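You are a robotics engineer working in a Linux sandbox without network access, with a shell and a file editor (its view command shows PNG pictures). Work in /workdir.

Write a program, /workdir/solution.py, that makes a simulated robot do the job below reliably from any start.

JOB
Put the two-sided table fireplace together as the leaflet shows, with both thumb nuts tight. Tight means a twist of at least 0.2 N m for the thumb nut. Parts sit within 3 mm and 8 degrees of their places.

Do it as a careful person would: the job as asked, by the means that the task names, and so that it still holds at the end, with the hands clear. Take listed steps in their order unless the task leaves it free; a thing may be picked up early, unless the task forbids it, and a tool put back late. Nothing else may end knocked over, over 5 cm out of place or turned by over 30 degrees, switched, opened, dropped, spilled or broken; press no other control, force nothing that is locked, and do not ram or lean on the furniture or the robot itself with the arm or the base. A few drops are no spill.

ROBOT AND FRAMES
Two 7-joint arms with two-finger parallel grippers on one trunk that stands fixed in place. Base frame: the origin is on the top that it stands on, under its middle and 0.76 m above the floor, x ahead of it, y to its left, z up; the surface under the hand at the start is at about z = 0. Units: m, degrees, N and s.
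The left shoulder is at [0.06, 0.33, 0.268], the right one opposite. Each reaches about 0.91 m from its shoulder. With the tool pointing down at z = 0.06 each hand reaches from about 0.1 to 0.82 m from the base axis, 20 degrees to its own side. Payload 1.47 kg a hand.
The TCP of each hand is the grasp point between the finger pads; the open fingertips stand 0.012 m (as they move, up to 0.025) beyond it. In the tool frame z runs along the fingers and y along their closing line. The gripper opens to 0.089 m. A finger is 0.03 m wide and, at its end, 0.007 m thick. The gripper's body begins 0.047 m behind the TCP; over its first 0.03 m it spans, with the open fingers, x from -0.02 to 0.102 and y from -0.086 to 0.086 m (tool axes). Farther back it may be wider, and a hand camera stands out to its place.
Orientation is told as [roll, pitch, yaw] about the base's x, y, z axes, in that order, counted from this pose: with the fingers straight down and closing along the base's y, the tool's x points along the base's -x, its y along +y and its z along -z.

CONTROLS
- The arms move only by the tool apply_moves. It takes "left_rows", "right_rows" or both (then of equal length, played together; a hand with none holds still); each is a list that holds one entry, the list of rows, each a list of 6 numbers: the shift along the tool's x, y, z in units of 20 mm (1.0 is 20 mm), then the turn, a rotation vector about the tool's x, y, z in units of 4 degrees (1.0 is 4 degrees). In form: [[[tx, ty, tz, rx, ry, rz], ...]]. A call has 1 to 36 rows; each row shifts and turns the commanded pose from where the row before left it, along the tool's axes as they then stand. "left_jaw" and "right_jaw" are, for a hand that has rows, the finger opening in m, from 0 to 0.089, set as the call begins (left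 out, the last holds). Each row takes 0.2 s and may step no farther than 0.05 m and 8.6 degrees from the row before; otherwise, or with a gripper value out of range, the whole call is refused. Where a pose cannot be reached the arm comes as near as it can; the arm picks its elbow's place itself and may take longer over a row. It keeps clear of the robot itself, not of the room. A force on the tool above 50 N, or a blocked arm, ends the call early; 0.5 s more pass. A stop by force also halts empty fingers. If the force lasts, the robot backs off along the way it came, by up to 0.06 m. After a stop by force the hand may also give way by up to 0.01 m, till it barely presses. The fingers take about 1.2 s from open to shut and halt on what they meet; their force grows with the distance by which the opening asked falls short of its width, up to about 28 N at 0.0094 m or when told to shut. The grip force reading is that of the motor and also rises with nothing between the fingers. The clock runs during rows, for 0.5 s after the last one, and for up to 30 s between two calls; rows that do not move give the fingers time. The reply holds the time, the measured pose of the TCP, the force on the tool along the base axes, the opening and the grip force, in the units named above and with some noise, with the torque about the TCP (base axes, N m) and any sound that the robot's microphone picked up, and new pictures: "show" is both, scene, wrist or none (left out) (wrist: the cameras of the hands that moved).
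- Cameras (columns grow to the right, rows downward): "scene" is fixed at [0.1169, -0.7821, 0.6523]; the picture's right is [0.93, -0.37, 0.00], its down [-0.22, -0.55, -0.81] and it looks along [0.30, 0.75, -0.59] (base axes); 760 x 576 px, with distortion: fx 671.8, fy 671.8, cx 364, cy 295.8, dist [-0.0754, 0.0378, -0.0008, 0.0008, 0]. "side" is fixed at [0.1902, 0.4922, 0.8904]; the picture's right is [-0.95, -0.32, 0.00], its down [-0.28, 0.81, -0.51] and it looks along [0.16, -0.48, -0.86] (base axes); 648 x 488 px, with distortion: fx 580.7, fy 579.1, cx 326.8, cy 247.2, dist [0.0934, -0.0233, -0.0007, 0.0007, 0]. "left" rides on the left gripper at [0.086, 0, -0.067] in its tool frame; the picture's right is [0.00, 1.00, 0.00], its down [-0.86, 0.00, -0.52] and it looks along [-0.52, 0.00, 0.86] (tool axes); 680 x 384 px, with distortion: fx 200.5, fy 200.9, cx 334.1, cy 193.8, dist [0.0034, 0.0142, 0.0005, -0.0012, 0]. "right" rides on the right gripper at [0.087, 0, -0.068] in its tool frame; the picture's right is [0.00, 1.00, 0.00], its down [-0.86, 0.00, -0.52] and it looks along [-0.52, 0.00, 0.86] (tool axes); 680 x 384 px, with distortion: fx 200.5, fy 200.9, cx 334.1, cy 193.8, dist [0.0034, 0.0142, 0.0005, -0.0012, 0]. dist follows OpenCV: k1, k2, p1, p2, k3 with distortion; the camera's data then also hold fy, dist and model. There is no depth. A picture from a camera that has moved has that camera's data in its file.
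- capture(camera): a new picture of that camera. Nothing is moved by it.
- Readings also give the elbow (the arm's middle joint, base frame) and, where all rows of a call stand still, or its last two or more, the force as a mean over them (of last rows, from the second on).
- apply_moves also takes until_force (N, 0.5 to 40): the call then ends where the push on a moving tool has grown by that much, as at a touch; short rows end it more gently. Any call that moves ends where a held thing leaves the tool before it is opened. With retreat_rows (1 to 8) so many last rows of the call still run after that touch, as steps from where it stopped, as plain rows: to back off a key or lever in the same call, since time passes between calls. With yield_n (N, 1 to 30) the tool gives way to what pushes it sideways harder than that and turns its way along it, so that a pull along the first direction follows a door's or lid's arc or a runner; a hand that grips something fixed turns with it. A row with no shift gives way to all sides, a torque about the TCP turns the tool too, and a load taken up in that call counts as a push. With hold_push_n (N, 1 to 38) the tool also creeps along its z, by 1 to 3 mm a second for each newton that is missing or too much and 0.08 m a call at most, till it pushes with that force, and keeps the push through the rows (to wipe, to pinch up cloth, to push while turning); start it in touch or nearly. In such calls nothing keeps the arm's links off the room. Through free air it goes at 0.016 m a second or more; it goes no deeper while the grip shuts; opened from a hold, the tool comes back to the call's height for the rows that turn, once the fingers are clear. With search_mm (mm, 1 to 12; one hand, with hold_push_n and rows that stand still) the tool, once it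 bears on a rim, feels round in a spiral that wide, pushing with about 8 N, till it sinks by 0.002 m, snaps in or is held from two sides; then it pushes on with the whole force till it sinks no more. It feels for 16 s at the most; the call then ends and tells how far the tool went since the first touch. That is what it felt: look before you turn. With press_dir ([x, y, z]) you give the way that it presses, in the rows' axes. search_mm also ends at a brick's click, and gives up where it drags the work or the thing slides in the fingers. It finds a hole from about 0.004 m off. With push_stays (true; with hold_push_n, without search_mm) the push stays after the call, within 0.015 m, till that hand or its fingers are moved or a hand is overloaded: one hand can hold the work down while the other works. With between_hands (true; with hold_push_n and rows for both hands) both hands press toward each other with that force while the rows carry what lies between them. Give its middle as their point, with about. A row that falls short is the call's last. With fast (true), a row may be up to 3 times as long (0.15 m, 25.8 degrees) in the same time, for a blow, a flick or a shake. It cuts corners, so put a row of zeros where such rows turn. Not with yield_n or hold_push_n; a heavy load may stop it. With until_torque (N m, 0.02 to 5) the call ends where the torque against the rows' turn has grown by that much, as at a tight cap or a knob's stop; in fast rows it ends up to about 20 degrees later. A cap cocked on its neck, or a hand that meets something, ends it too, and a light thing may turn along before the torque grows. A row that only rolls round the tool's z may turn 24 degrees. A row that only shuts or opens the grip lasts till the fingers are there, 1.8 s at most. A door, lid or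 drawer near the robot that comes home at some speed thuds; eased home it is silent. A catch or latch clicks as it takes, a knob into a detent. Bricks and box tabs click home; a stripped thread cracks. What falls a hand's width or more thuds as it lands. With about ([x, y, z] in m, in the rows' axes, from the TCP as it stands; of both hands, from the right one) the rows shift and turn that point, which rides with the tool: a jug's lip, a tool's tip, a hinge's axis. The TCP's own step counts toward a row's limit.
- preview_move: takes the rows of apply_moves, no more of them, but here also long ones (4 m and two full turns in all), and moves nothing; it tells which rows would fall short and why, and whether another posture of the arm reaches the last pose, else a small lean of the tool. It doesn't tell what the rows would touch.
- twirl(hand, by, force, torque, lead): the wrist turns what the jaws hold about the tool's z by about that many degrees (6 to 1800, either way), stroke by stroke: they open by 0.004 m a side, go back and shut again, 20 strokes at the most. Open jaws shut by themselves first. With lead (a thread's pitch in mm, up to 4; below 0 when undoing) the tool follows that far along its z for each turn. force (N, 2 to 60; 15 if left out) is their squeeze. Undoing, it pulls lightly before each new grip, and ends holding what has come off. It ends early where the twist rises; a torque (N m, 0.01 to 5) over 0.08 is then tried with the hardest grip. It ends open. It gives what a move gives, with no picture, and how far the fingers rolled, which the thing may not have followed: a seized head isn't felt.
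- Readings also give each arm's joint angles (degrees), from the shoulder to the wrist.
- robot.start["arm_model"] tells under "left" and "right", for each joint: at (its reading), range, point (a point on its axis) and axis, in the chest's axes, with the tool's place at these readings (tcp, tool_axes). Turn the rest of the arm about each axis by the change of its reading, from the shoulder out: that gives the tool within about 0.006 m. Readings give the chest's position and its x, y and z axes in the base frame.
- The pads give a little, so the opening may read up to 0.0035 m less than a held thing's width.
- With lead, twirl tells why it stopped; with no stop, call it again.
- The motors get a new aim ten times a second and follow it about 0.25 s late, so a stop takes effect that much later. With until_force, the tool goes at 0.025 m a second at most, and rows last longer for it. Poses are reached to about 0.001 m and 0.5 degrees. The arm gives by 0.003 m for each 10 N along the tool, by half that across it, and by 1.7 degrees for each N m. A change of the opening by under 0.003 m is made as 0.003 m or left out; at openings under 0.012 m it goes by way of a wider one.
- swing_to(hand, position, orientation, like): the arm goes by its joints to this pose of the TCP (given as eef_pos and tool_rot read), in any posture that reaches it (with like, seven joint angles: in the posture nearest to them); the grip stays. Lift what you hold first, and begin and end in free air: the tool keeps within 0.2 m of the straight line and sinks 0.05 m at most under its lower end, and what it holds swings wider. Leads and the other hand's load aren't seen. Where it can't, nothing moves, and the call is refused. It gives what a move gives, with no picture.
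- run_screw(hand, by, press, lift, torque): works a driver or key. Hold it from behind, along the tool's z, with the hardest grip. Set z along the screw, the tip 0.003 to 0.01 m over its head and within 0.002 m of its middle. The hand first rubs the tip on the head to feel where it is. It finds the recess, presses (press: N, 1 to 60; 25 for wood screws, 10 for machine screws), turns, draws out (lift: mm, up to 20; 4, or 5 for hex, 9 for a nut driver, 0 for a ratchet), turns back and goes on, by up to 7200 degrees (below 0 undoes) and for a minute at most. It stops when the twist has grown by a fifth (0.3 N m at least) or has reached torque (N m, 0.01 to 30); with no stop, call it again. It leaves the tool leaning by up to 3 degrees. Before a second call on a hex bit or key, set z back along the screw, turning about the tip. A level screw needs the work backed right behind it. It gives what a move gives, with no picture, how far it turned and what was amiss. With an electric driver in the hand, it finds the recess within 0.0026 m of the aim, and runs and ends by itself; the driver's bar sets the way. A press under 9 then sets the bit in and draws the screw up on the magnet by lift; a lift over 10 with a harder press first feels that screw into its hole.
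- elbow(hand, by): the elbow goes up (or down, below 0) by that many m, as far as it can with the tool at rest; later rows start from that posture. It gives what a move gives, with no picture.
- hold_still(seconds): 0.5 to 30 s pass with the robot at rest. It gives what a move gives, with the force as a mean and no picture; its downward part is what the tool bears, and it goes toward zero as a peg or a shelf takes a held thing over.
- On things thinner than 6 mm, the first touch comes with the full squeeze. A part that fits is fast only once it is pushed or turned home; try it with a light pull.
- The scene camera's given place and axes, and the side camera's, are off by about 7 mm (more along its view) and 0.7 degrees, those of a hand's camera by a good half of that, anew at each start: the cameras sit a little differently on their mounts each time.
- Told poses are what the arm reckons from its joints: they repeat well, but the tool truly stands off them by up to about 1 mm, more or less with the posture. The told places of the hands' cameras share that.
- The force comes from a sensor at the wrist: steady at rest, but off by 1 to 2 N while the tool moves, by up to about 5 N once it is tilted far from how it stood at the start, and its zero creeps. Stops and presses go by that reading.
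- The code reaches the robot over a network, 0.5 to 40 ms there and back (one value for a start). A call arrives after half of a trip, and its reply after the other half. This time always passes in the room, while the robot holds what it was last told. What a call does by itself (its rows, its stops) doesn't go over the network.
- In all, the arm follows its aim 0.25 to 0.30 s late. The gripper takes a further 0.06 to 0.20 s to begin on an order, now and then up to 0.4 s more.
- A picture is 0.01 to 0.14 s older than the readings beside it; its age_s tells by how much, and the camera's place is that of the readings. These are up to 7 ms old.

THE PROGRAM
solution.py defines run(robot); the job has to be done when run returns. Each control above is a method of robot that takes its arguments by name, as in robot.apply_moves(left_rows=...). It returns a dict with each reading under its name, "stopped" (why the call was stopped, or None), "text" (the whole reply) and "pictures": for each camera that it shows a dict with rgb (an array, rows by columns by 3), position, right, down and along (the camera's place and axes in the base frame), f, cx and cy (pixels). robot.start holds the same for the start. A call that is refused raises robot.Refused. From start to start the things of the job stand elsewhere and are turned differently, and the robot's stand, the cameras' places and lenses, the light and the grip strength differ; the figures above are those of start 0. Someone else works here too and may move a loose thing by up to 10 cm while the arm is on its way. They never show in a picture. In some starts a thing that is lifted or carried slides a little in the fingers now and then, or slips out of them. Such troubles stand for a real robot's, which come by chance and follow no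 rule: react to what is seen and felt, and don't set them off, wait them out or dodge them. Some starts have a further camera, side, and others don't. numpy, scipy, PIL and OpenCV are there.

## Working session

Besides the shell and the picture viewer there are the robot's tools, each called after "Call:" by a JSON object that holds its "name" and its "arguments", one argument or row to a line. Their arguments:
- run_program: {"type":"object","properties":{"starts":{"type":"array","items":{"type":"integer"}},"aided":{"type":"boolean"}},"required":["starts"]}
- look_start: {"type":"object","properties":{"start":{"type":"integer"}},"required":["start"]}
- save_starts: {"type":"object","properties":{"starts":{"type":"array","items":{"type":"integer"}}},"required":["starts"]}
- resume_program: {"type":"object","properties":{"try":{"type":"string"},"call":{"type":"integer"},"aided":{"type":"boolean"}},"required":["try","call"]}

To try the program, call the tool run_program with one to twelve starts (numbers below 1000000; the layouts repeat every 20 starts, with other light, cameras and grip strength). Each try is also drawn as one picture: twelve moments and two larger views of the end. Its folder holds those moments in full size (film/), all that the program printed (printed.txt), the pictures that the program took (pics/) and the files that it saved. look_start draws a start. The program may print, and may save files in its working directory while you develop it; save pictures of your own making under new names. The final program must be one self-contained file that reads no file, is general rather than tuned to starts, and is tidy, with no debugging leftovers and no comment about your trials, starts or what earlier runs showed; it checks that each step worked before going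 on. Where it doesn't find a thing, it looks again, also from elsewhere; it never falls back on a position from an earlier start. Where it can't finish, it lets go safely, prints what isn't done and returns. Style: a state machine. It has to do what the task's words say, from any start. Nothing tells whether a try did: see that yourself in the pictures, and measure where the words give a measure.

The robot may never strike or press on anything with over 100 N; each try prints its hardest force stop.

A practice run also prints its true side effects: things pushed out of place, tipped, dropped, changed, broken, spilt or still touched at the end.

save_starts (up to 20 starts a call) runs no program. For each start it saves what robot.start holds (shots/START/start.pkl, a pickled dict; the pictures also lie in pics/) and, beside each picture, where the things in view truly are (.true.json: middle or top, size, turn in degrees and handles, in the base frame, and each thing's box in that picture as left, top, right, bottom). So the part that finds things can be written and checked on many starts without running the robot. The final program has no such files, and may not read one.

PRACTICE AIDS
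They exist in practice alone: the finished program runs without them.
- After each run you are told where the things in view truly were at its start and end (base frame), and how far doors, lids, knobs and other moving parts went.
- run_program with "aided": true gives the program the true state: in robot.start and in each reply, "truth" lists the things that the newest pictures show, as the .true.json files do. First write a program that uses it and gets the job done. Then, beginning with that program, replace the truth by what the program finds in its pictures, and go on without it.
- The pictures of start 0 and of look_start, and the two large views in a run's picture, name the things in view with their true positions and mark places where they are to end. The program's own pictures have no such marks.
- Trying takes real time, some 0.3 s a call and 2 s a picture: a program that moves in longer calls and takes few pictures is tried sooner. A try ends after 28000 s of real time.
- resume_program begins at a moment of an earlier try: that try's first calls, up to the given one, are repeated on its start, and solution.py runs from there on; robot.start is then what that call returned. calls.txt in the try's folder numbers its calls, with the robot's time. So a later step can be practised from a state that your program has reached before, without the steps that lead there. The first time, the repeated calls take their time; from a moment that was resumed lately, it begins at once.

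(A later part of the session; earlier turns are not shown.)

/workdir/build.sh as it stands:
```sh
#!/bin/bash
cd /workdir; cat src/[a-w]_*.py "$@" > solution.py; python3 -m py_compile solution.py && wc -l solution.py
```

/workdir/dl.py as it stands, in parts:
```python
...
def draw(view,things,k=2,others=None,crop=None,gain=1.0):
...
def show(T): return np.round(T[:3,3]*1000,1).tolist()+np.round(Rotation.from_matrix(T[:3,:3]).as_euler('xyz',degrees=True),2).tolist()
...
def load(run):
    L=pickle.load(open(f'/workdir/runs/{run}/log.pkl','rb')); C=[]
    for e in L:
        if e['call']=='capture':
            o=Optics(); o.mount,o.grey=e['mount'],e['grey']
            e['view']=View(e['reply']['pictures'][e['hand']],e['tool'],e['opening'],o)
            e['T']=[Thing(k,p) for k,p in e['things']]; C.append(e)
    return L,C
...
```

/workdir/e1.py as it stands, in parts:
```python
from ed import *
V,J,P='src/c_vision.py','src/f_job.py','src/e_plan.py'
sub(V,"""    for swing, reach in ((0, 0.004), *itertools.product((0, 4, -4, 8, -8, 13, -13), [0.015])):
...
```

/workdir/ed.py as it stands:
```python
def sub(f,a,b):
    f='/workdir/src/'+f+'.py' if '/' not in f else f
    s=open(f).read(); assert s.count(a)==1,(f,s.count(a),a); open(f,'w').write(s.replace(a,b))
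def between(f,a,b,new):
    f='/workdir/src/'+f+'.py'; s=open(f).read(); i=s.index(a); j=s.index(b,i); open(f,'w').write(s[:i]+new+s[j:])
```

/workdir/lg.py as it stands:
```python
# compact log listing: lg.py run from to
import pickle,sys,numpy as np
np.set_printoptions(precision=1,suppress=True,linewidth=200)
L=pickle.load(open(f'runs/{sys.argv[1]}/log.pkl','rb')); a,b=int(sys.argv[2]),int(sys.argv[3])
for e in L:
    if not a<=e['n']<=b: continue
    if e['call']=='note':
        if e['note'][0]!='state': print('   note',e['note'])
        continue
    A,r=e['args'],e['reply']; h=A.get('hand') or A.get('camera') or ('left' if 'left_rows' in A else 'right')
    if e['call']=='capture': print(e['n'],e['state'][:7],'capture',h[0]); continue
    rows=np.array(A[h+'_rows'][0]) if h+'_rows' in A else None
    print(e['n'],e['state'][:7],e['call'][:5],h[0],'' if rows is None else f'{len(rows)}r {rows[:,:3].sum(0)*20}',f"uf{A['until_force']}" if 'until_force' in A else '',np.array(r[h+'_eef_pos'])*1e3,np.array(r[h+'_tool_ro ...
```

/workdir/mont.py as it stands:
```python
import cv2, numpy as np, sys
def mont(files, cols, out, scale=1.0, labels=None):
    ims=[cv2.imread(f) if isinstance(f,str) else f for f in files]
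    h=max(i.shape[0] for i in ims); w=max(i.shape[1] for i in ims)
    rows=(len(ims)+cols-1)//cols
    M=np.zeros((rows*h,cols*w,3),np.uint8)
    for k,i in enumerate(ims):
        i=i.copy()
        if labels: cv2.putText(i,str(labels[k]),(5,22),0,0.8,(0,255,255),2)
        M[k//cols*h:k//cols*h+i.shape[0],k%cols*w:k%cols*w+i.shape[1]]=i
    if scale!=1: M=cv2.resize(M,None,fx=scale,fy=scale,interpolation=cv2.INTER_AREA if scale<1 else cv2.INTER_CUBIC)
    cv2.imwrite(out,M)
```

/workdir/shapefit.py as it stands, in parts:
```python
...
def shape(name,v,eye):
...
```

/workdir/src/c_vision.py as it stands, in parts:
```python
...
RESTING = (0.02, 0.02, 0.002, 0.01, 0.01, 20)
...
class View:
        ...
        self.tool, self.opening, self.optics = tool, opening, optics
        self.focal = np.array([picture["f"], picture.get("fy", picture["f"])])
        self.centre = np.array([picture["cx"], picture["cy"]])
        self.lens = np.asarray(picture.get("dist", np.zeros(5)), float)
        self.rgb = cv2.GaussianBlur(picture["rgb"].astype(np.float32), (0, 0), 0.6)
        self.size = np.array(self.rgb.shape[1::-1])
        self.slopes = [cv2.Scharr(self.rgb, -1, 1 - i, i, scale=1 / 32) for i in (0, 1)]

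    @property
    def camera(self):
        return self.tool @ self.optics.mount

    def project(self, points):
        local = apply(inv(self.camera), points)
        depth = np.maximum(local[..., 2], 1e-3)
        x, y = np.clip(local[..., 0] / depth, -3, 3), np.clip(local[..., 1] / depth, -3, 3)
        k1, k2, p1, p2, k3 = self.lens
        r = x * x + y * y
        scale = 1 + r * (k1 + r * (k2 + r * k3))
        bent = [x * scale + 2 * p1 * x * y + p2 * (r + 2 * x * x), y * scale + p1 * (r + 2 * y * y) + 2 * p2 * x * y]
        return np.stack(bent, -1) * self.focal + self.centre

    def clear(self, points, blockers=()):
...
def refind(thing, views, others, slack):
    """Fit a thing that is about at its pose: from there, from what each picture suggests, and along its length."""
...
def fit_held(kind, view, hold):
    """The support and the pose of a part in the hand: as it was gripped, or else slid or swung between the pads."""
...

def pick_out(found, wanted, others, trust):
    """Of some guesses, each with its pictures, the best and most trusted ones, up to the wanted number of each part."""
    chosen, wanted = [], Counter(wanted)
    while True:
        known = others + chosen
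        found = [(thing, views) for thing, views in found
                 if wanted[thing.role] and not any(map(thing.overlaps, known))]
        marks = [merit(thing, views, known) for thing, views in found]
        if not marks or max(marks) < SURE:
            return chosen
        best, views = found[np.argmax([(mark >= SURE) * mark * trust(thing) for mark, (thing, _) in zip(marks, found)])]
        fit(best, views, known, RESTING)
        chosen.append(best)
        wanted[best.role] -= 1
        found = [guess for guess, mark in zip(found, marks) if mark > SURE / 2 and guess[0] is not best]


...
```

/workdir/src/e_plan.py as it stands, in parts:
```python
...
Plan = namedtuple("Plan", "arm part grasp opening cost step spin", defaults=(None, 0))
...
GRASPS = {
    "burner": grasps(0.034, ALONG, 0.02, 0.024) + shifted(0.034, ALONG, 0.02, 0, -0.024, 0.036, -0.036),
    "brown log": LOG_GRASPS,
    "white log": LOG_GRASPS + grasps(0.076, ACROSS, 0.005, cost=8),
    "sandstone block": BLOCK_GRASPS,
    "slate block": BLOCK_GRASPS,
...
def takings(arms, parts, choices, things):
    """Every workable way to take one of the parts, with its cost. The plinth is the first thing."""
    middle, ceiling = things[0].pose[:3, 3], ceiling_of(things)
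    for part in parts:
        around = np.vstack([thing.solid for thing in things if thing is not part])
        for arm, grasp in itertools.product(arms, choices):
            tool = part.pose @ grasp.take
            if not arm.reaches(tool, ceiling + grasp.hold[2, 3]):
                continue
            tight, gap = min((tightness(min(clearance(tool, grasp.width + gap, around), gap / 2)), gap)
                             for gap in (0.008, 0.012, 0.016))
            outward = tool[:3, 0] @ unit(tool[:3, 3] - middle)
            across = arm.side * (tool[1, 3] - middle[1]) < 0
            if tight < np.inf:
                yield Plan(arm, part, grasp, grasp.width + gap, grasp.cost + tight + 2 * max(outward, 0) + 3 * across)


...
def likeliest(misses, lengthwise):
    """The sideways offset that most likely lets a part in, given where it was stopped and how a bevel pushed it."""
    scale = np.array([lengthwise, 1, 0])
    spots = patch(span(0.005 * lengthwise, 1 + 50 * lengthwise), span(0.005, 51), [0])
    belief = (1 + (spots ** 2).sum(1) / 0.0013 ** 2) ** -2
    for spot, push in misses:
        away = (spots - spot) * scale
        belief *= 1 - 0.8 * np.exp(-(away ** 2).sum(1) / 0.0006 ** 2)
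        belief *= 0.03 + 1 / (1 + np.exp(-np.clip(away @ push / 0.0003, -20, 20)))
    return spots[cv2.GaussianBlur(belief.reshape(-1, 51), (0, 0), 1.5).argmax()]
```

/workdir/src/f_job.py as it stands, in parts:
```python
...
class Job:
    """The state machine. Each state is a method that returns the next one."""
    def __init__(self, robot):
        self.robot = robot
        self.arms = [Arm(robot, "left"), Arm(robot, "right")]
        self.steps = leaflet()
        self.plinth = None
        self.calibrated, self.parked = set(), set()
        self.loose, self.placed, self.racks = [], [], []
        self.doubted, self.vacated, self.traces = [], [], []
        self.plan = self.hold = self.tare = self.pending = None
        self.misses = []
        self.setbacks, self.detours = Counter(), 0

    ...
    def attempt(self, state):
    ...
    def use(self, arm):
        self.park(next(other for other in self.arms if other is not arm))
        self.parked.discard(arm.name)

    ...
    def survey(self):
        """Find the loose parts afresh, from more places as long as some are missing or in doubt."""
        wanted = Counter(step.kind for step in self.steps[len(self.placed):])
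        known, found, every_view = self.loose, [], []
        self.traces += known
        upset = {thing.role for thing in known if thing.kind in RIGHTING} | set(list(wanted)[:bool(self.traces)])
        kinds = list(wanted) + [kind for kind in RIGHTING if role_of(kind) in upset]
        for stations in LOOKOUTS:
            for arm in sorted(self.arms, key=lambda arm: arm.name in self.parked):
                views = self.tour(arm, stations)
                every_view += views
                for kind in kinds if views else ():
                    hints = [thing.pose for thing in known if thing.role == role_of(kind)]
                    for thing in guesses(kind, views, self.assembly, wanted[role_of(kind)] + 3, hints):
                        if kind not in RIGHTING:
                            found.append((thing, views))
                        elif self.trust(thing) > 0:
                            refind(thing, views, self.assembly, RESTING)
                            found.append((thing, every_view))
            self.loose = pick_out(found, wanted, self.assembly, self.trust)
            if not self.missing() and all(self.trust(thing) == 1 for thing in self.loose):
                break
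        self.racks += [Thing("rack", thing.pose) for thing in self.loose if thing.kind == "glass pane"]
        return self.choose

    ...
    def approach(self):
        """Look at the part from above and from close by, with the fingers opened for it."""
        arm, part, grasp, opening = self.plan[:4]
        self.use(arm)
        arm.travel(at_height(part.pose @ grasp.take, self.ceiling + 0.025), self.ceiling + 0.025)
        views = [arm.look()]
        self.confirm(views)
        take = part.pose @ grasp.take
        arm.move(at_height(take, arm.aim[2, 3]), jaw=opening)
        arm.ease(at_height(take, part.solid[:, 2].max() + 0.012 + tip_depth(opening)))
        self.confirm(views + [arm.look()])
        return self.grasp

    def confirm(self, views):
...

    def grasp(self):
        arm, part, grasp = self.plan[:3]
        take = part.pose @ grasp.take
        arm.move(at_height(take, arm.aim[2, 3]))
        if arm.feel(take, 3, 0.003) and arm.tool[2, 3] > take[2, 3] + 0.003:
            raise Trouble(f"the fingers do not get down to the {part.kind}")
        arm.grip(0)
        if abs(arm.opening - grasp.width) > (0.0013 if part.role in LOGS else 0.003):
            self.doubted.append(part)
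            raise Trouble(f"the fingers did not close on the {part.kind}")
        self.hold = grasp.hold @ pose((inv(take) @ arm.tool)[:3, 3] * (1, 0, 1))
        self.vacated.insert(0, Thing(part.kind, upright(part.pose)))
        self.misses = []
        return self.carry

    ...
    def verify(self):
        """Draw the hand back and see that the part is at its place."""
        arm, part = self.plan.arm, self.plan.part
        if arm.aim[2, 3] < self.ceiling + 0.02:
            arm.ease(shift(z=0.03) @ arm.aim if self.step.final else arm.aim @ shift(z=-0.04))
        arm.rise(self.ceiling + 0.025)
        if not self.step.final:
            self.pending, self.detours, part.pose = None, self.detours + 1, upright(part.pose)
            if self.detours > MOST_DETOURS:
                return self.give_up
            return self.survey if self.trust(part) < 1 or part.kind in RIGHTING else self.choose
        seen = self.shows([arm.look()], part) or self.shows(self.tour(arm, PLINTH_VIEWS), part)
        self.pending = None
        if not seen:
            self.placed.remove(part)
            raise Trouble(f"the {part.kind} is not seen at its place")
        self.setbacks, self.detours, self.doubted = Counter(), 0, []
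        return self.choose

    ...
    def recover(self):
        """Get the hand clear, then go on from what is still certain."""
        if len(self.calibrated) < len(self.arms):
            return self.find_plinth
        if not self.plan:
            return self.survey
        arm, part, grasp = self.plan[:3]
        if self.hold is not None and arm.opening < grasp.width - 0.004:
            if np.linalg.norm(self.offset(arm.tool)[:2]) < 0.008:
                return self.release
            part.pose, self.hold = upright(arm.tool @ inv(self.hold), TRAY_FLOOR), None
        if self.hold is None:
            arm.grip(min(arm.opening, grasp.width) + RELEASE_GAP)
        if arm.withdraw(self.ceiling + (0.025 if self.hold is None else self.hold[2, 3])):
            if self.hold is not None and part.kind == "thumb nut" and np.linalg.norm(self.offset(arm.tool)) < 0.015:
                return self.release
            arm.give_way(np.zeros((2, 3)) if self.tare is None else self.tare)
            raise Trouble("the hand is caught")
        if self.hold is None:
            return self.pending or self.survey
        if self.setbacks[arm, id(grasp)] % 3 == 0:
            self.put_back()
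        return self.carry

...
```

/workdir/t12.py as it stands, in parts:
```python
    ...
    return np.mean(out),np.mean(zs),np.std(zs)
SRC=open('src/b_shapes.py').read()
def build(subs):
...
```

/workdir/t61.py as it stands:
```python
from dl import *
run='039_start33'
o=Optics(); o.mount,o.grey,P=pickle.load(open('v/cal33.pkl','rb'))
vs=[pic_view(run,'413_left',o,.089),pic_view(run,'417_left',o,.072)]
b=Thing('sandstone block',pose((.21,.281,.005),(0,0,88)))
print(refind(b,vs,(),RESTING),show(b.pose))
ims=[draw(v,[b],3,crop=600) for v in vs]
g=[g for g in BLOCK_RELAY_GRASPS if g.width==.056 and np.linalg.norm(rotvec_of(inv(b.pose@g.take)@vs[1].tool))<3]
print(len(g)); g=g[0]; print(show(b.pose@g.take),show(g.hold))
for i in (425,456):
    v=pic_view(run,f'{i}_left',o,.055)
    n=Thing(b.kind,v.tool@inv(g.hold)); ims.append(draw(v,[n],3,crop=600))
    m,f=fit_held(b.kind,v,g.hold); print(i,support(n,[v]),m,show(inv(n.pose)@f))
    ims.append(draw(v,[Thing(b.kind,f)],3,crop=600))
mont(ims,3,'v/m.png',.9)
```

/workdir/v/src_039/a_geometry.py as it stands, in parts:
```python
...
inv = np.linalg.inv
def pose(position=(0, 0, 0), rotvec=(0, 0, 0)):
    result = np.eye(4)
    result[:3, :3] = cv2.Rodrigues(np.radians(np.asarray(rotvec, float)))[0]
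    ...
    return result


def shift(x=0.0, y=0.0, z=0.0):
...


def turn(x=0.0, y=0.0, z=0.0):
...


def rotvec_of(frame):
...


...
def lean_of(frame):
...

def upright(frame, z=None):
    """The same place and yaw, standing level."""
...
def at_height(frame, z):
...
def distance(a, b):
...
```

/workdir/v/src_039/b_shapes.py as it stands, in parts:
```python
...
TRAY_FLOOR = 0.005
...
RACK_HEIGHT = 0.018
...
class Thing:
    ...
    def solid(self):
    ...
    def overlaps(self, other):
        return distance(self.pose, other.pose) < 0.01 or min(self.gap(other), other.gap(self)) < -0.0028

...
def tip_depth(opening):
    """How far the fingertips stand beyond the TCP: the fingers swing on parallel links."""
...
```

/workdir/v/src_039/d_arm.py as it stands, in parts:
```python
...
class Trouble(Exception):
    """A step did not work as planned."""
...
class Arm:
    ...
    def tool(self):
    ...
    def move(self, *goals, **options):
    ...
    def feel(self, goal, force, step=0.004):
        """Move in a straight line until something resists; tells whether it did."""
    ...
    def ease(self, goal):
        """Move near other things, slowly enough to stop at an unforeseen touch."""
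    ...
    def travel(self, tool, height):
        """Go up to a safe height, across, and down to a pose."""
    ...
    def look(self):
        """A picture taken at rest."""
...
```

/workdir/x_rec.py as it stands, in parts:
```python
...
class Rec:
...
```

```bash
cd /workdir && cat > e2.py <<'E'
from ed import *
V,J,P,S='src/c_vision.py','src/f_job.py','src/e_plan.py','src/b_shapes.py'
sub(V,'''def pick_out(found''','''def leanings(pane, views, others):
    """Guesses for a dropped pane that has come down beside its slot in the rack and leans on something."""
    found = [Thing(pane.kind, upright(pane.pose, RACK_HEIGHT) @ turn(x=side * roll))
             for side in (1, -1) for roll in range(15, 41, 5)]
    for thing in found:
        refind(thing, views, others, RESTING)
    return found


def pick_out(found''')
sub(S,"distance(self.pose, other.pose) < 0.01 or","distance(self.pose, other.pose) < 0.014 or")
sub(P,"tool = part.pose @ grasp.take","tool = upright(part.pose) @ grasp.take")
sub(J,"self.doubted, self.vacated, self.traces = [], [], []","self.doubted, self.vacated, self.dropped, self.traces = [], [], [], []")
sub(J,'''                            found.append((thing, every_view))
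''','''                            found.append((thing, every_view))
                for pane in (thing for thing in self.dropped if views and thing.kind == "glass pane"):
                    found += [(thing, views) for thing in leanings(pane, views, self.assembly)]
''')
sub(J,'''        self.racks += [Thing("rack", thing.pose) for thing in self.loose if thing.kind == "glass pane"]
''','''        panes = [thing for thing in self.loose if thing.kind == "glass pane"]
        self.racks += [Thing("rack", upright(pane.pose, TRAY_FLOOR)) for pane in panes]
''')
sub(J,'''        arm.travel(at_height(part.pose @ grasp.take, self.ceiling + 0.025), self.ceiling + 0.025)
        views = [arm.look()]
        self.confirm(views)
        take = part.pose @ grasp.take
        arm.move(at_height(take, arm.aim[2, 3]), jaw=opening)
        arm.ease(at_height(take, part.solid[:, 2].max() + 0.012 + tip_depth(opening)))
''','''        arm.travel(at_height(self.take, self.ceiling + 0.025), self.ceiling + 0.025)
        views = [arm.look()]
        self.confirm(views)
        arm.move(at_height(self.take, arm.aim[2, 3]), jaw=opening)
        arm.ease(at_height(self.take, part.solid[:, 2].max() + 0.012 + tip_depth(opening)))
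''')
sub(J,'''        arm, part, grasp, opening = self.plan[:4]
        self.use(arm)''','''        arm, part, _, opening = self.plan[:4]
        self.use(arm)''')
sub(J,'''        self.confirm(views + [arm.look()])
        return self.grasp
''','''        self.confirm(views + [arm.look()])
        return self.prop_up if lean_of(part.pose) > 5 else self.grasp
''')
sub(J,'''    def grasp(self):
        arm, part, grasp = self.plan[:3]
        take = part.pose @ grasp.take
''','''    def prop_up(self):
        """Put the open fingers over the top of a leaning pane and push it upright."""
        arm, part = self.plan[:2]
        over = pose((part.pose - upright(part.pose))[:3, 2] * part.shape.plane) @ self.take
        arm.move(at_height(over, arm.aim[2, 3]))
        if arm.feel(over, 1.5, 0.001):
            arm.move(shift(z=0.001) @ arm.aim)
        if arm.feel(at_height(self.take, arm.aim[2, 3]), 3, 0.002):
            self.doubted.append(part)
            raise Trouble(f"the {part.kind} does not come upright")
        part.pose = upright(part.pose)
        return self.grasp

    def grasp(self):
        (arm, part, grasp), take = self.plan[:3], self.take
''')
sub(J,"Thing(part.kind, upright(part.pose)))","Thing(part.kind, upright(part.pose, min(part.pose[2, 3], TRAY_FLOOR))))")
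sub(J,'''    @property
    def seat(self):''','''    @property
    def take(self):
        """The tool pose that takes the part at hand."""
        return upright(self.plan.part.pose) @ self.plan.grasp.take

    @property
    def seat(self):''')
sub(J,'''TRAY_FLOOR), None
        if self.hold is None:''','''TRAY_FLOOR), None
            self.dropped.append(part)
        if self.hold is None:''')
sub(J,"self.setbacks, self.detours, self.doubted = Counter(), 0, []","self.setbacks, self.detours, self.doubted, self.dropped = Counter(), 0, [], []")
E
python e2.py && cat > x_cfg.py <<'E'
def run(robot):
    rec=Rec(robot); rec.start=dict(pickle.load(open('/workdir/shots/0/start.pkl','rb')),**robot.start) if 'arm_model' not in robot.start else robot.start
    j=Job(rec); rec.job=j; snaps={}
    cal=pickle.load(open('/workdir/v/cal34.pkl','rb'))
    for a in j.arms: a.optics.mount,a.optics.grey,P=cal[a.name]
    j.plinth=Thing('plinth',P); j.placed=[Thing(s.kind,P@s.place) for s in j.steps[:9]]; j.calibrated={'left','right'}; j.parked={'left'}
    part=Thing('glass pane',pose((.4648,-.2119,.005),(0,0,.27))); j.loose=[part,Thing('glass pane',pose((.465,-.254,.005)))]
    arm=j.arms[1]; g=min(GRASPS['glass pane'][:2],key=lambda g:np.linalg.norm(rotvec_of(inv(part.pose@g.take)@arm.tool)))
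    j.plan=Plan(arm,part,g,.018,0,j.steps[9],0); j.hold=g.hold; j.vacated=[Thing(part.kind,part.pose)]
    state=j.recover; rec.n=332
    try:
        while state and rec.n<800 and len(j.placed)<12:
            rec.state=state.__name__; print(rec.n,rec.state,end='; ')
            if rec.state=='approach' and j.plan.part.kind=='hood': break
            state=j.attempt(state)
    except Exception: print(traceback.format_exc()[-700:])
    pickle.dump(rec.log,open('log.pkl','wb'))
E
./build.sh x_rec.py x_cfg.py
```

```text
1872 solution.py
```

Call:
{"name": "resume_program", "arguments": {
  "try": "039_start34",
  "call": 332
}}

```text
start 34: the program ran to its end; ended at 878 s after 167 calls; force stops 0; side effects: none; picture: runs/040_start34/film.png
truly, at the start (base frame, m): burner middle [0.458, 0.233, 0.035], turned -88.0 degrees; brown log middle [0.516, 0.233, 0.014], turned -92.0 degrees; white log middle [0.295, -0.22, 0.014], turned 0.0 degrees; sandstone block middle [0.26, 0.281, 0.023], turned -2.0 degrees; sandstone block middle [0.4, 0.185, 0.023], turned -1.0 degrees; slate block middle [0.26, 0.185, 0.023], turned 0.0 degrees; slate block middle [0.33, 0.281, 0.023], turned 1.0 degrees; sandstone block middle [0.4, 0.281, 0.023], turned 2.0 degrees; sandstone block middle [0.33, 0.185, 0.023], turned 3.0 degrees; glass pane middle [0.465, -0.215, 0.066], turned 0.0 degrees; glass pane middle [0.465, -0.257, 0.066], turned 0.0 degrees; fireplace hood middle [0.39, -0.355, 0.029], turned 0.0 degrees; thumb nut middle [0.357, -0.265, 0.013], turned 166.0 degrees; thumb nut middle [0.305, -0.266, 0.013], turned -11.0 degrees; kettle lid middle [0.534, 0.446, 0.215], turned to -0.0 degrees (shut 0.0, open 82.0); fireplace plinth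 middle [0.42, -0.035, 0.078], turned -90.0 degrees
truly, at the end (base frame, m): burner middle [0.42, -0.035, 0.05], turned -90.0 degrees; brown log middle [0.42, -0.036, 0.059], turned -90.0 degrees; white log middle [0.42, -0.035, 0.077], turned 90.0 degrees; sandstone block middle [0.42, 0.065, 0.126], turned 90.0 degrees; sandstone block middle [0.421, -0.135, 0.054], turned 90.0 degrees; slate block middle [0.42, -0.135, 0.09], turned 90.0 degrees; slate block middle [0.42, 0.065, 0.09], turned 90.0 degrees; sandstone block middle [0.42, 0.065, 0.054], turned 90.0 degrees; sandstone block middle [0.42, -0.135, 0.126], turned 90.0 degrees; glass pane middle [0.38, -0.035, 0.081], turned 90.0 degrees; glass pane middle [0.46, -0.035, 0.081], turned 90.0 degrees; fireplace hood middle [0.39, -0.355, 0.029], turned 0.0 degrees; thumb nut middle [0.357, -0.265, 0.013], turned 166.0 degrees; thumb nut middle [0.305, -0.266, 0.013], turned -12.0 degrees; fireplace plinth middle [0.42, -0.035, 0.078], turned -90.0 degrees; leaflet middle [0.666, -0.038, 0.133], turned -90.0 degrees
truly, parts that move: kettle lid turns from 0 (shut) to 82 (open) degrees: -0 at the start, -0 to -0 on the way, -0 at the end
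332 recover; recover: the right hand did not get where it was sent (stopped in row 15 (right hand): the held thing left the tool; the commanded pose is now the measured one)
333 recover; 334 survey; 347 choose; 347 approach; 355 prop_up; 359 grasp; 362 carry; 365 align; 371 enter; enter: the glass pane does not go in
408 recover; 409 carry; 410 align; 416 enter; 443 level_off; 446 lower; 448 release; 448 steady; 460 verify; 464 choose; 464 approach; 471 grasp; 474 carry; 477 align; 483 enter; 486 level_off; 489 lower; 491 release; 491 steady; 495 verify; 499 choose; 499 approach;
```

```bash
cd /workdir; python lg.py 040_start34 355 448 | cut -c1-190 | awk 'NR<26 || NR%3==0 || NR>88'; python -c "
from dl import *
L,C=load('040_start34')
ims=[]
for e in C:
    if e['n'] in (350,355,367,371,412,416,479,483):
        v=e['view'];T=e['T']
        ims.append(draw(v,[t for t in T if t.kind in('glass pane','plinth')],2,T,None,1.3)[:,280:1080]); print(e['n'],e['opening'],None if e['hold'] is None else show(inv(e['grasp'])@e['hold']))
mont(ims,4,'v/m.png',.6)
"
```

```text
355 approac capture r
356 prop_up apply r 2r [ 0.  58.6  0. ]  [ 464.5 -262.9  169.8] [   0.    -0.1 -179.6] F [-0.7  0.1 -0.5] w 17.8  
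357 prop_up apply r 27r [ 0.   0.  26.5] uf1.5 [ 464.8 -262.9  149.7] [   0.    -0.1 -179.8] F [-0.9  0.2  0.8] w 17.8  the force on the tool changed 
358 prop_up apply r 1r [ 0.  0. -1.]  [ 464.8 -262.8  150.7] [   0.    -0.1 -179.8] F [-0.7  0.3 -0.1] w 17.8  
359 prop_up apply r 30r [  0.4 -58.9   0. ] uf3 [ 465.3 -203.   150.7] [   0.    -0.1 -179.8] F [-0.5 -0.1 -0.2] w 17.8  
360 grasp apply r 1r [0. 0. 0.]  [ 465.3 -203.1  150.7] [   0.    -0.1 -179.8] F [-0.4 -0.3 -0.1] w 17.8  
361 grasp apply r 3r [ 0.   0.  -8.5] uf3 [ 464.8 -203.3  158.5] [   0.    -0.1 -179.8] F [-0.5  0.   0. ] w 17.8  
362 grasp apply r 1r [0. 0. 0.]  [ 464.9 -203.4  159.7] [   0.1   -0.1 -179.8] F [-1.8 -0.6  2. ] w 6.6  
363 carry apply r 4r [  0.   0. -20.]  [ 464.7 -203.1  179.3] [   0.    -0.1 -179.8] F [-0.4 -0.2 -2. ] w 6.3 [-99.3 -13.6  26.5] 
364 carry apply r 4r [   0.     0.  -132.8]  [ 464.3 -203.   311.9] [   0.    -0.1 -179.8] F [-0.5 -0.1 -2.1] w 6.3 [-99.2 -13.2 159.1] 
365 carry swing r   [379.9 -93.8 312.3] [ -0.2   0.  -89.6] F [-0.8  0.1 -1.8] w 6.3 [-59.6   0.8 159.3] 
366 align hold_ r   [380.6 -94.2 311.7] [ -0.2   0.1 -89.8] F [-0.5 -0.2 -2.3] w 6.3 [-59.8   0.4 158.6] 
367 align capture r
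368 align apply r 3r [58.9 -0.6  0. ]  [379.7 -35.4 311.9] [ -0.2   0.  -89.8] F [-0.6 -0.3 -1.7] w 6.3 [ -0.3   0.2 158.1] 
369 align apply r 34r [ -0.2   0.  133. ] uf4 [379.9 -35.3 179.2] [ -0.2   0.  -89.8] F [-0.5 -0.1 -2. ] w 6.3 [-0.3  0.  25.4] 
370 align hold_ r   [380.  -35.2 179.6] [ -0.2   0.1 -89.8] F [-0.6 -0.1 -1.8] w 6.3 [ 0.1 -0.1 25.7] 
371 align capture r
372 enter apply r 1r [-7.6  0.4 -6.9]  [379.9 -42.7 185.7] [ -0.1   5.2 -90.2] F [-0.4 -0.3 -2. ] w 6.3 [ 4.5  0.4 24.7] 
373 enter apply r 2r [-0.6  0.1  3.8]  [379.9 -42.7 182.3] [  0.    5.  -90.1] F [-0.6  0.1 -2.1] w 6.3 [ 4.1  0.1 21.5] 
374 enter apply r 19r [-1.  0. 11.] uf1.5 [379.9 -43.  178.3] [  0.    4.9 -90.1] F [-0.6 -0.1 -1.7] w 6.3 [ 3.5  0.1 17.6] the force on the tool changed 
375 enter apply r 3r [-0.1  0.   1. ]  [380.  -42.8 178.2] [  0.    4.9 -90.1] F [-0.5  0.1 -0.6] w 6.3 [ 3.7 -0.  17.5] 
376 enter apply r 2r [ 0.1  0.6 -2.3]  [380.9 -43.9 179.3] [  0.    5.  -90.2] F [-0.8 -0.1 -2. ] w 6.3 [ 2.9 -0.8 18.5] 
377 enter apply r 12r [-0.6  0.   7. ] uf1.5 [380.8 -43.4 178.1] [  0.    4.9 -90.1] F [-0.5 -0.1 -0.9] w 6.3 [ 3.1 -0.8 17.4] the force on the tool changed 
378 enter apply r 3r [-0.1  0.   1. ]  [380.9 -43.4 178.1] [  0.    4.8 -90.1] F [-0.3  0.  -0.1] w 6.3 [ 2.9 -0.9 17.5] 
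379 enter apply r 2r [ 0.7  0.7 -2.1]  [380.8 -43.1 179.4] [  0.    5.  -90.1] F [-0.7 -0.1 -2.2] w 6.3 [ 3.7 -0.8 18.6] 
381 enter apply r 3r [-0.1  0.   1. ]  [381.8 -43.1 177.9] [  0.    4.9 -90.1] F [-0.6  0.4 -0.3] w 6.3 [ 3.4 -1.8 17.2] 
384 enter apply r 3r [-0.1  0.   1. ]  [382.  -42.6 178. ] [  0.    4.9 -90.1] F [-0.5  0.1 -0.6] w 6.3 [ 3.9 -2.  17.3] 
387 enter apply r 3r [-0.1  0.   1. ]  [382.9 -43.2 178.1] [  0.    4.9 -90.1] F [-0.3  0.4 -0.6] w 6.3 [ 3.3 -2.9 17.4] 
390 enter apply r 3r [-0.1  0.   1. ]  [384.1 -43.4 178. ] [  0.    4.9 -90.1] F [-0.5  0.3 -0.2] w 6.3 [ 3.1 -4.1 17.3] 
393 enter apply r 3r [-0.1  0.   1. ]  [384.4 -42.8 177.9] [  0.    4.9 -90.1] F [-0.2  0.3 -0.6] w 6.3 [ 3.7 -4.4 17.2] 
396 enter apply r 3r [-0.1  0.   1. ]  [385.  -43.3 178. ] [  0.    4.9 -90.1] F [-0.4  0.1 -0.2] w 6.3 [ 3.2 -5.  17.3] 
399 enter apply r 3r [-0.1  0.   1. ]  [383.2 -42.4 177.9] [  0.    4.9 -90.1] F [-0.5  0.  -0.5] w 6.3 [ 4.1 -3.2 17.2] 
402 enter apply r 3r [-0.1  0.   1. ]  [383.9 -43.5 178. ] [  0.    4.9 -90.1] F [-0.2  0.1 -0.6] w 6.3 [ 3.  -3.9 17.3] 
405 enter apply r 3r [-0.1  0.   1. ]  [384.4 -42.9 178. ] [  0.    4.9 -90.1] F [-0.4  0.5 -0.5] w 6.3 [ 3.6 -4.4 17.3] 
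408 enter apply r 3r [-0.1  0.   1. ]  [385.8 -43.  178. ] [  0.    4.9 -90.1] F [-0.8  0.  -0.3] w 6.3 [ 3.5 -5.8 17.3] 
411 align hold_ r   [379.6 -94.8 314.7] [  0.    0.3 -90. ] F [-0.7 -0.2 -2. ] w 6.3 [-59.3   0.4 159.2] 
414 align apply r 34r [ -0.3   0.  135.3] uf4 [380.1 -35.4 177.8] [  0.    0.3 -90. ] F [-0.1 -0.4 -1.8] w 6.3 [ 0.6  0.2 23.6] 
417 enter apply r 1r [-7.5  0.1 -7.5]  [380.2 -42.9 185.4] [  0.    5.3 -89.9] F [-0.3 -0.1 -2.1] w 6.3 [ 4.8  0.1 23.7] 
420 enter apply r 3r [-0.1  0.   1. ]  [385.1 -42.9 178.4] [  0.    5.3 -89.9] F [-0.3  0.2 -0.5] w 6.3 [ 4.7 -4.8 16.7] 
423 enter apply r 3r [-0.1  0.   1. ]  [385.7 -43.3 178.1] [  0.1   5.2 -89.9] F [-0.4  0.  -0.4] w 6.3 [ 4.1 -5.6 16.5] 
426 enter apply r 3r [-0.1  0.   1. ]  [382.7 -43.4 178.2] [  0.    5.2 -89.9] F [-0.7 -0.1 -0.3] w 6.3 [ 4.  -2.4 16.6] 
429 enter apply r 3r [-0.1  0.   1. ]  [383.7 -43.4 178.2] [  0.    5.2 -89.9] F [-0.4 -0.2 -1.1] w 6.3 [ 4.  -3.4 16.6] 
432 enter apply r 3r [-0.1  0.   1. ]  [382.8 -43.  178.2] [  0.1   5.2 -89.9] F [-0.2  0.  -0.5] w 6.3 [ 4.4 -2.7 16.6] 
435 enter apply r 3r [-0.1  0.   1. ]  [384.8 -43.3 178.2] [  0.    5.2 -89.9] F [-0.4 -0.2 -0.4] w 6.3 [ 4.1 -4.5 16.6] 
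438 enter apply r 3r [-0.1  0.   1. ]  [383.5 -43.8 178.4] [  0.1   5.2 -89.9] F [-0.4 -0.2 -0.7] w 6.3 [ 3.6 -3.4 16.8] 
441 enter apply r 3r [-0.1  0.   1. ]  [380.8 -43.1 176. ] [ -0.1   5.3 -90. ] F [-0.9 -0.3 -2.2] w 6.3 [ 4.6 -0.2 14.3] 
443 enter apply r 12r [-0.6  0.   7. ] uf1.5 [380.5 -43.3 172.8] [  0.    5.3 -89.9] F [-0.5 -0.3 -2.1] w 6.3 [ 4.4 -0.2 11.1] 
444 level_o apply r 20r [-10.    0.   -0.9] uf1 [380.7 -48.1 172.8] [  0.    5.4 -89.9] F [-0.7  0.7 -1.5] w 6.3 [-0.2 -0.4 11. ] the force on the tool changed 
445 level_o apply r 15r [11.9 -0.   8.1] uf3 [380.  -35.6 165.4] [  0.    0.2 -90. ] F [-0.5 -0.2 -2.2] w 6.3 [-0.2  0.4  9.3] 
446 level_o apply r 1r [ 0.2 -0.   0. ]  [380.3 -35.2 165.1] [  0.    0.2 -90.1] F [-0.5 -0.1 -1.8] w 6.3 [0.2 0.3 9. ] 
447 lower apply r 2r [-0.   0.   5.3] uf3.0 [379.9 -34.9 158.9] [  0.    0.2 -90. ] F [-0.6 -0.2 -2.2] w 6.3 [0.5 0.5 2.8] 
448 lower apply r 14r [-0.  0. 13.] uf3.0 [380.5 -35.  156.8] [  0.    0.2 -90. ] F [-0.5 -0.2 -2.1] w 6.3 [ 0.4 -0.1  0.7] the force on the tool changed 
355 0.0178 None
367 0.0063 [-0.1, 0.0, -0.5, 0.0, 0.0, 0.0]
371 0.0063 [-0.5, 0.3, -1.4, 0.0, 0.1, 0.14]
412 0.0063 [-0.3, 0.2, -2.8, 0.0, 0.07, 0.22]
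416 0.0063 [-0.5, 0.2, -1.5, 0.0, 0.12, 0.07]
479 0.0063 [0.0, 0.0, -0.1, 0.0, 0.0, 0.0]
483 0.0063 [-0.6, 0.1, -0.3, 0.0, 0.11, -0.02]
```

View /workdir/v/m.png

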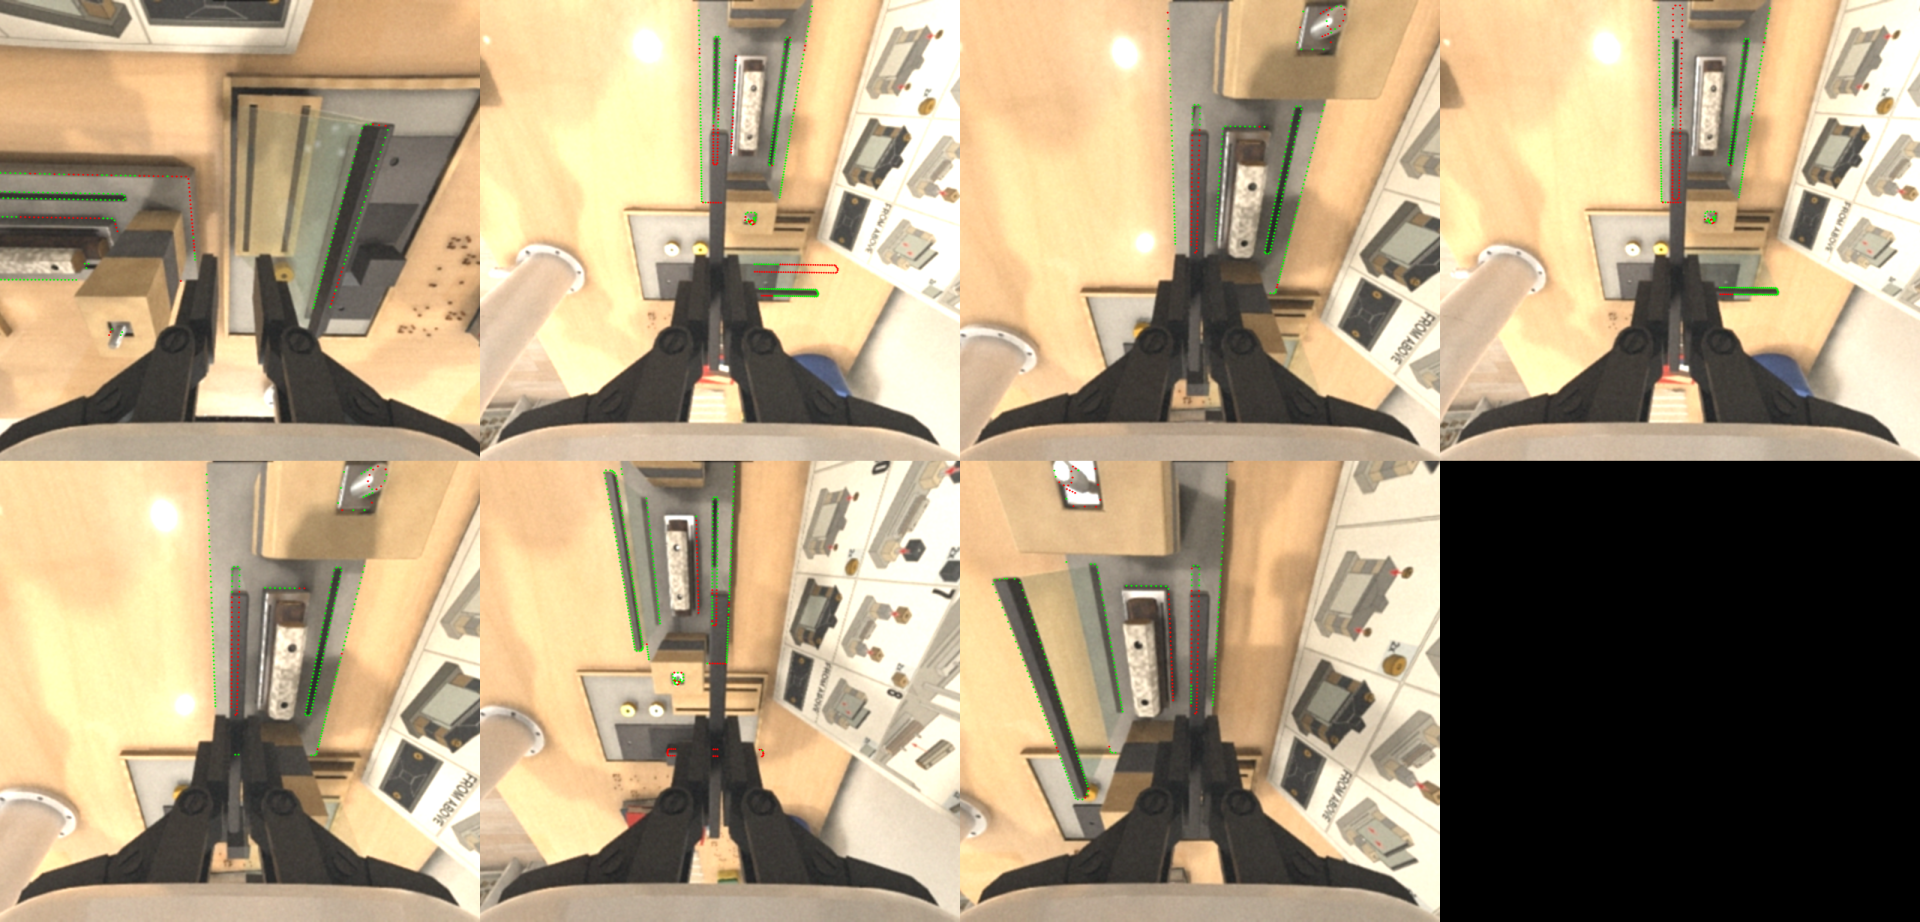

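```bash
cd /workdir && ls -la runs/*/log.pkl | awk '{print $5,$9}'; cat > t67.py <<'E'
from dl import *
for f in sorted(glob.glob('runs/*/log.pkl')):
    L=[e for e in pickle.load(open(f,'rb')) if isinstance(e,dict) and e.get('state')=='enter' and e['call']=='apply_moves']
    for a,b,c in zip(L,L[1:],L[2:]):
        if b['args'].get('until_force')==1.5 and b['reply'].get('stopped'):
            h='left' if 'left_rows' in b['args'] else 'right'
            fin=[e for e in L if e['step']==b['step']][-1]
            d=(np.array(fin['reply'][h+'_eef_pos'])-c['reply'][h+'_eef_pos'])*1000
            print(f[5:16],b['step'],np.array(c['reply'][h+'_ft_force'])-a['reply'][h+'_ft_force'],d[:2])
E
python t67.py | tail -70
```

```text
21822935 runs/002_start0/log.pkl
9236556 runs/003_start0/log.pkl
7855073 runs/004_start1/log.pkl
7855040 runs/004_start10/log.pkl
7855106 runs/004_start11/log.pkl
7855086 runs/004_start12/log.pkl
7855058 runs/004_start17/log.pkl
7855067 runs/004_start5/log.pkl
11185200 runs/005_start0/log.pkl
17547061 runs/006_start0/log.pkl
35191734 runs/008_start3/log.pkl
15886406 runs/009_start0/log.pkl
7907316 runs/011_start0/log.pkl
16121879 runs/012_start0/log.pkl
37212046 runs/022_start19/log.pkl
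18973454 runs/028_start23/log.pkl
19755997 runs/029_start30/log.pkl
27726528 runs/030_start23/log.pkl
12175384 runs/031_start23/log.pkl
25867153 runs/032_start23/log.pkl
7955208 runs/035_start32/log.pkl
89496492 runs/036_start29/log.pkl
7936130 runs/038_start32/log.pkl
15142789 runs/040_start34/log.pkl
022_start19 4 [ 1.4 -1.2  1.7] [ 0.7 -0.7]
022_start19 4 [ 1.7 -0.3  1.1] [0.7 0.2]
028_start23 9 [-0.2 -0.1 -0.2] [ 0.2 -1. ]
032_start23 10 [-0.4 -0.2  0.1] [-0.6 -0.5]
036_start29 1 [ 0.2  0.  -0.2] [-0.4  1. ]
036_start29 1 [0.1 0.1 0.2] [-0.4  1.3]
036_start29 1 [-0.2  0.2  0.3] [-1.4  0.2]
036_start29 8 [-0.3 -0.1  0.1] [-0.4  0.3]
036_start29 9 [-0.1 -0.3  2.5] [ 1.2 -1.5]
036_start29 10 [-0.1  0.6  1.4] [ 1.  -1.4]
040_start34 9 [0.1 0.  1.5] [ 0.5 -0.5]
040_start34 9 [0.5 0.1 1.9] [-0.4  0.1]
040_start34 9 [0.1 0.5 1.9] [-1.3 -0.2]
040_start34 9 [0.2 0.1 1.4] [-1.5 -0.7]
040_start34 9 [0.2 0.3 1.3] [-2.4 -0.1]
040_start34 9 [0.  0.6 1.7] [-3.6  0.1]
040_start34 9 [0.3 0.4 1.4] [-3.9 -0.5]
040_start34 9 [-0.1  0.2  1.9] [-4.5  0. ]
040_start34 9 [0.  0.2 1.4] [-2.7 -0.9]
040_start34 9 [0.4 0.3 1.4] [-3.4  0.2]
040_start34 9 [0.1 0.7 1.5] [-3.9 -0.4]
040_start34 9 [-0.4  0.4  2. ] [-5.3 -0.3]
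040_start34 9 [0.2 0.4 1.6] [-4.6 -0.4]
040_start34 9 [-0.3  0.5  1.8] [-5.2  0. ]
040_start34 9 [-0.3  0.   1.6] [-2.2  0.1]
040_start34 9 [ 0.  -0.1  1.2] [-3.2  0.1]
040_start34 9 [0.  0.2 1.4] [-2.3 -0.3]
040_start34 9 [-0.1  0.   1.8] [-4.3  0. ]
040_start34 9 [-0.2 -0.1  1.2] [-3.   0.5]
040_start34 9 [-0.3  0.  -0.1] [-0.3 -0.2]
```

```bash
cd /workdir && cat > e3.py <<'E'
from ed import *
P='src/e_plan.py'
sub(P,'''        belief *= 0.03 + 1 / (1 + np.exp(-np.clip(away @ push / 0.0003, -20, 20)))
''','''        if np.linalg.norm(push * scale) > 0.7:
            belief *= 0.05 + 1 / (1 + np.exp(-np.clip(away @ push / 0.0003, -20, 20)))
''')
E
python e3.py; cat > t68.py <<'E'
from dl import *
m=[]
for i in range(14): s=likeliest(m,False); m.append((s,np.zeros(3)))
print([round(x[0][1]*1000,1) for x in m])
m=[]
for i in range(14): s=likeliest(m,True); m.append((s,np.zeros(3)))
print([(x[0][:2]*1000).round(1).tolist() for x in m])
L,C=load('036_start29')
for e in C:
    if e['state']=='align':
        t=time.time(); mk,f=fit_held(e['part'],e['view'],e['hold']); print(e['n'],e['part'],round(mk,2),show(inv(e['view'].tool@inv(e['grasp']))@f),round(time.time()-t,1))
E
python t68.py; python t61.py
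```

```text
[np.float64(0.0), np.float64(-0.6), np.float64(0.8), np.float64(-1.2), np.float64(0.4), np.float64(1.6), np.float64(-0.4), np.float64(-1.8), np.float64(1.2), np.float64(2.4), np.float64(-2.6), np.float64(0.2), np.float64(-1.0), np.float64(3.2)]
[[0.0, 0.0], [-0.4, -0.4], [0.2, 0.6], [0.6, -0.4], [-0.8, 0.4], [1.0, 0.4], [0.0, -1.0], [-0.2, 1.2], [-1.2, -0.4], [1.0, -0.8], [0.8, 1.2], [-0.8, -1.2], [-1.0, 1.0], [1.6, 0.0]]
53 burner 0.71 [-0.2, 0.1, -1.3, -0.01, -0.09, -0.1] 1.9
57 burner 0.77 [-0.2, 0.1, -1.2, -0.01, -0.04, -0.14] 0.0
85 brown log 0.79 [0.3, 0.1, -2.2, -0.0, -0.65, -0.19] 0.0
89 brown log 0.62 [0.4, -0.0, -2.3, -0.0, -0.77, -0.31] 1.1
177 white log 0.64 [-0.4, -0.5, 1.9, 0.0, -0.48, 0.22] 0.4
181 white log 0.64 [-0.6, -0.8, 2.0, 0.0, -0.51, 0.59] 0.4
205 white log 0.84 [-0.3, -0.2, 2.0, 0.0, 0.01, 0.23] 0.0
209 white log 0.82 [-0.6, -0.2, 2.4, 0.01, 0.29, 0.22] 0.0
236 sandstone block 0.75 [-1.4, 0.1, 0.9, -0.01, 0.25, -0.07] 0.9
240 sandstone block 0.85 [-0.6, -0.0, -1.0, -0.02, -3.02, -0.07] 0.0
266 sandstone block 0.81 [-1.5, 0.2, 0.1, -0.04, 0.03, -0.23] 0.0
270 sandstone block 0.82 [-1.6, 0.2, 0.1, -0.1, 0.43, -0.32] 0.0
297 slate block 0.77 [0.5, 0.2, -2.2, 0.0, -0.14, 0.14] 0.0
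301 slate block 0.73 [0.5, 0.2, -2.2, -0.0, -0.14, 0.23] 0.8
329 slate block 0.71 [0.2, -0.2, 2.6, 0.01, -0.77, -0.17] 0.6
333 slate block 0.76 [0.2, -0.2, 2.5, 0.01, -0.56, -0.32] 0.0
363 sandstone block 0.66 [-0.1, -0.3, 1.3, -0.9, 0.0, -0.24] 0.8
367 sandstone block 0.64 [0.2, -0.4, 0.1, -2.14, 0.0, -0.3] 0.8
394 sandstone block 0.81 [0.0, -0.3, -1.2, -0.67, -0.04, 0.15] 0.0
398 sandstone block 0.74 [-0.0, -0.8, -0.7, -0.46, -0.04, 0.03] 0.6
418 sandstone block 0.78 [0.3, 0.2, -0.3, 0.0, -0.33, 0.03] 0.0
422 sandstone block 0.74 [0.3, 0.2, -0.3, 0.01, -0.28, -0.09] 0.7
453 glass pane 0.87 [0.0, -0.1, 1.6, -0.0, -0.07, 0.11] 0.0
457 glass pane 0.88 [0.0, -0.0, 1.4, -0.0, -0.05, 0.2] 0.0
507 glass pane 0.87 [-0.5, -0.1, 1.6, -0.0, -0.04, 0.14] 0.0
511 glass pane 0.76 [-0.6, -0.0, 2.3, -0.0, -0.06, 0.17] 0.0
553 hood 0.73 [0.4, -0.1, 2.1, 0.19, -0.06, 0.06] 1.4
557 hood 0.59 [0.2, 0.1, 2.1, 0.21, -0.14, 0.05] 1.6
581 thumb nut 0.82 [0.5, 0.3, -0.0, -0.0, 0.02, 0.0] 0.0
585 thumb nut 0.8 [1.0, 0.5, 0.5, -0.01, 0.04, 0.0] 0.0
619 thumb nut 0.73 [-0.4, -0.2, -0.7, -0.02, 0.01, 0.0] 0.0
623 thumb nut 0.83 [0.2, 0.3, -0.3, -0.05, 0.04, -0.0] 0.0
643 thumb nut 0.86 [-0.5, 0.7, -0.5, -0.01, -0.01, -0.0] 0.0
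647 thumb nut 0.83 [-0.8, 1.3, 0.1, -0.02, -0.01, -0.0] 0.0
0.7728100994762305 [210.4, 280.4, 4.5, 0.0, -0.0, 88.12]
1
[216.0, 280.2, 43.7, -180.0, 15.0, -1.88] [-0.0, -5.5, 39.2, -180.0, 15.0, -90.0]
425 (np.float64(0.13498643136218708), np.float64(520.6245799572196)) 0.8301412310971703 [-0.0, -0.8, -18.9, -2.07, 0.05, -0.45]
456 (np.float64(0.09325204724930361), np.float64(520.6245799572386)) 0.7561014773429974 [-0.1, -2.4, -20.1, -4.37, 0.03, -0.17]
```

```bash
cd /workdir && ./build.sh && awk 'length>120' solution.py; python -m pyflakes solution.py 2>&1 | head; python -c "import solution"; cp solution.py v/final_041.py; cp -r src v/src_041
```

```text
1804 solution.py
python3.13: No module named pyflakes
```

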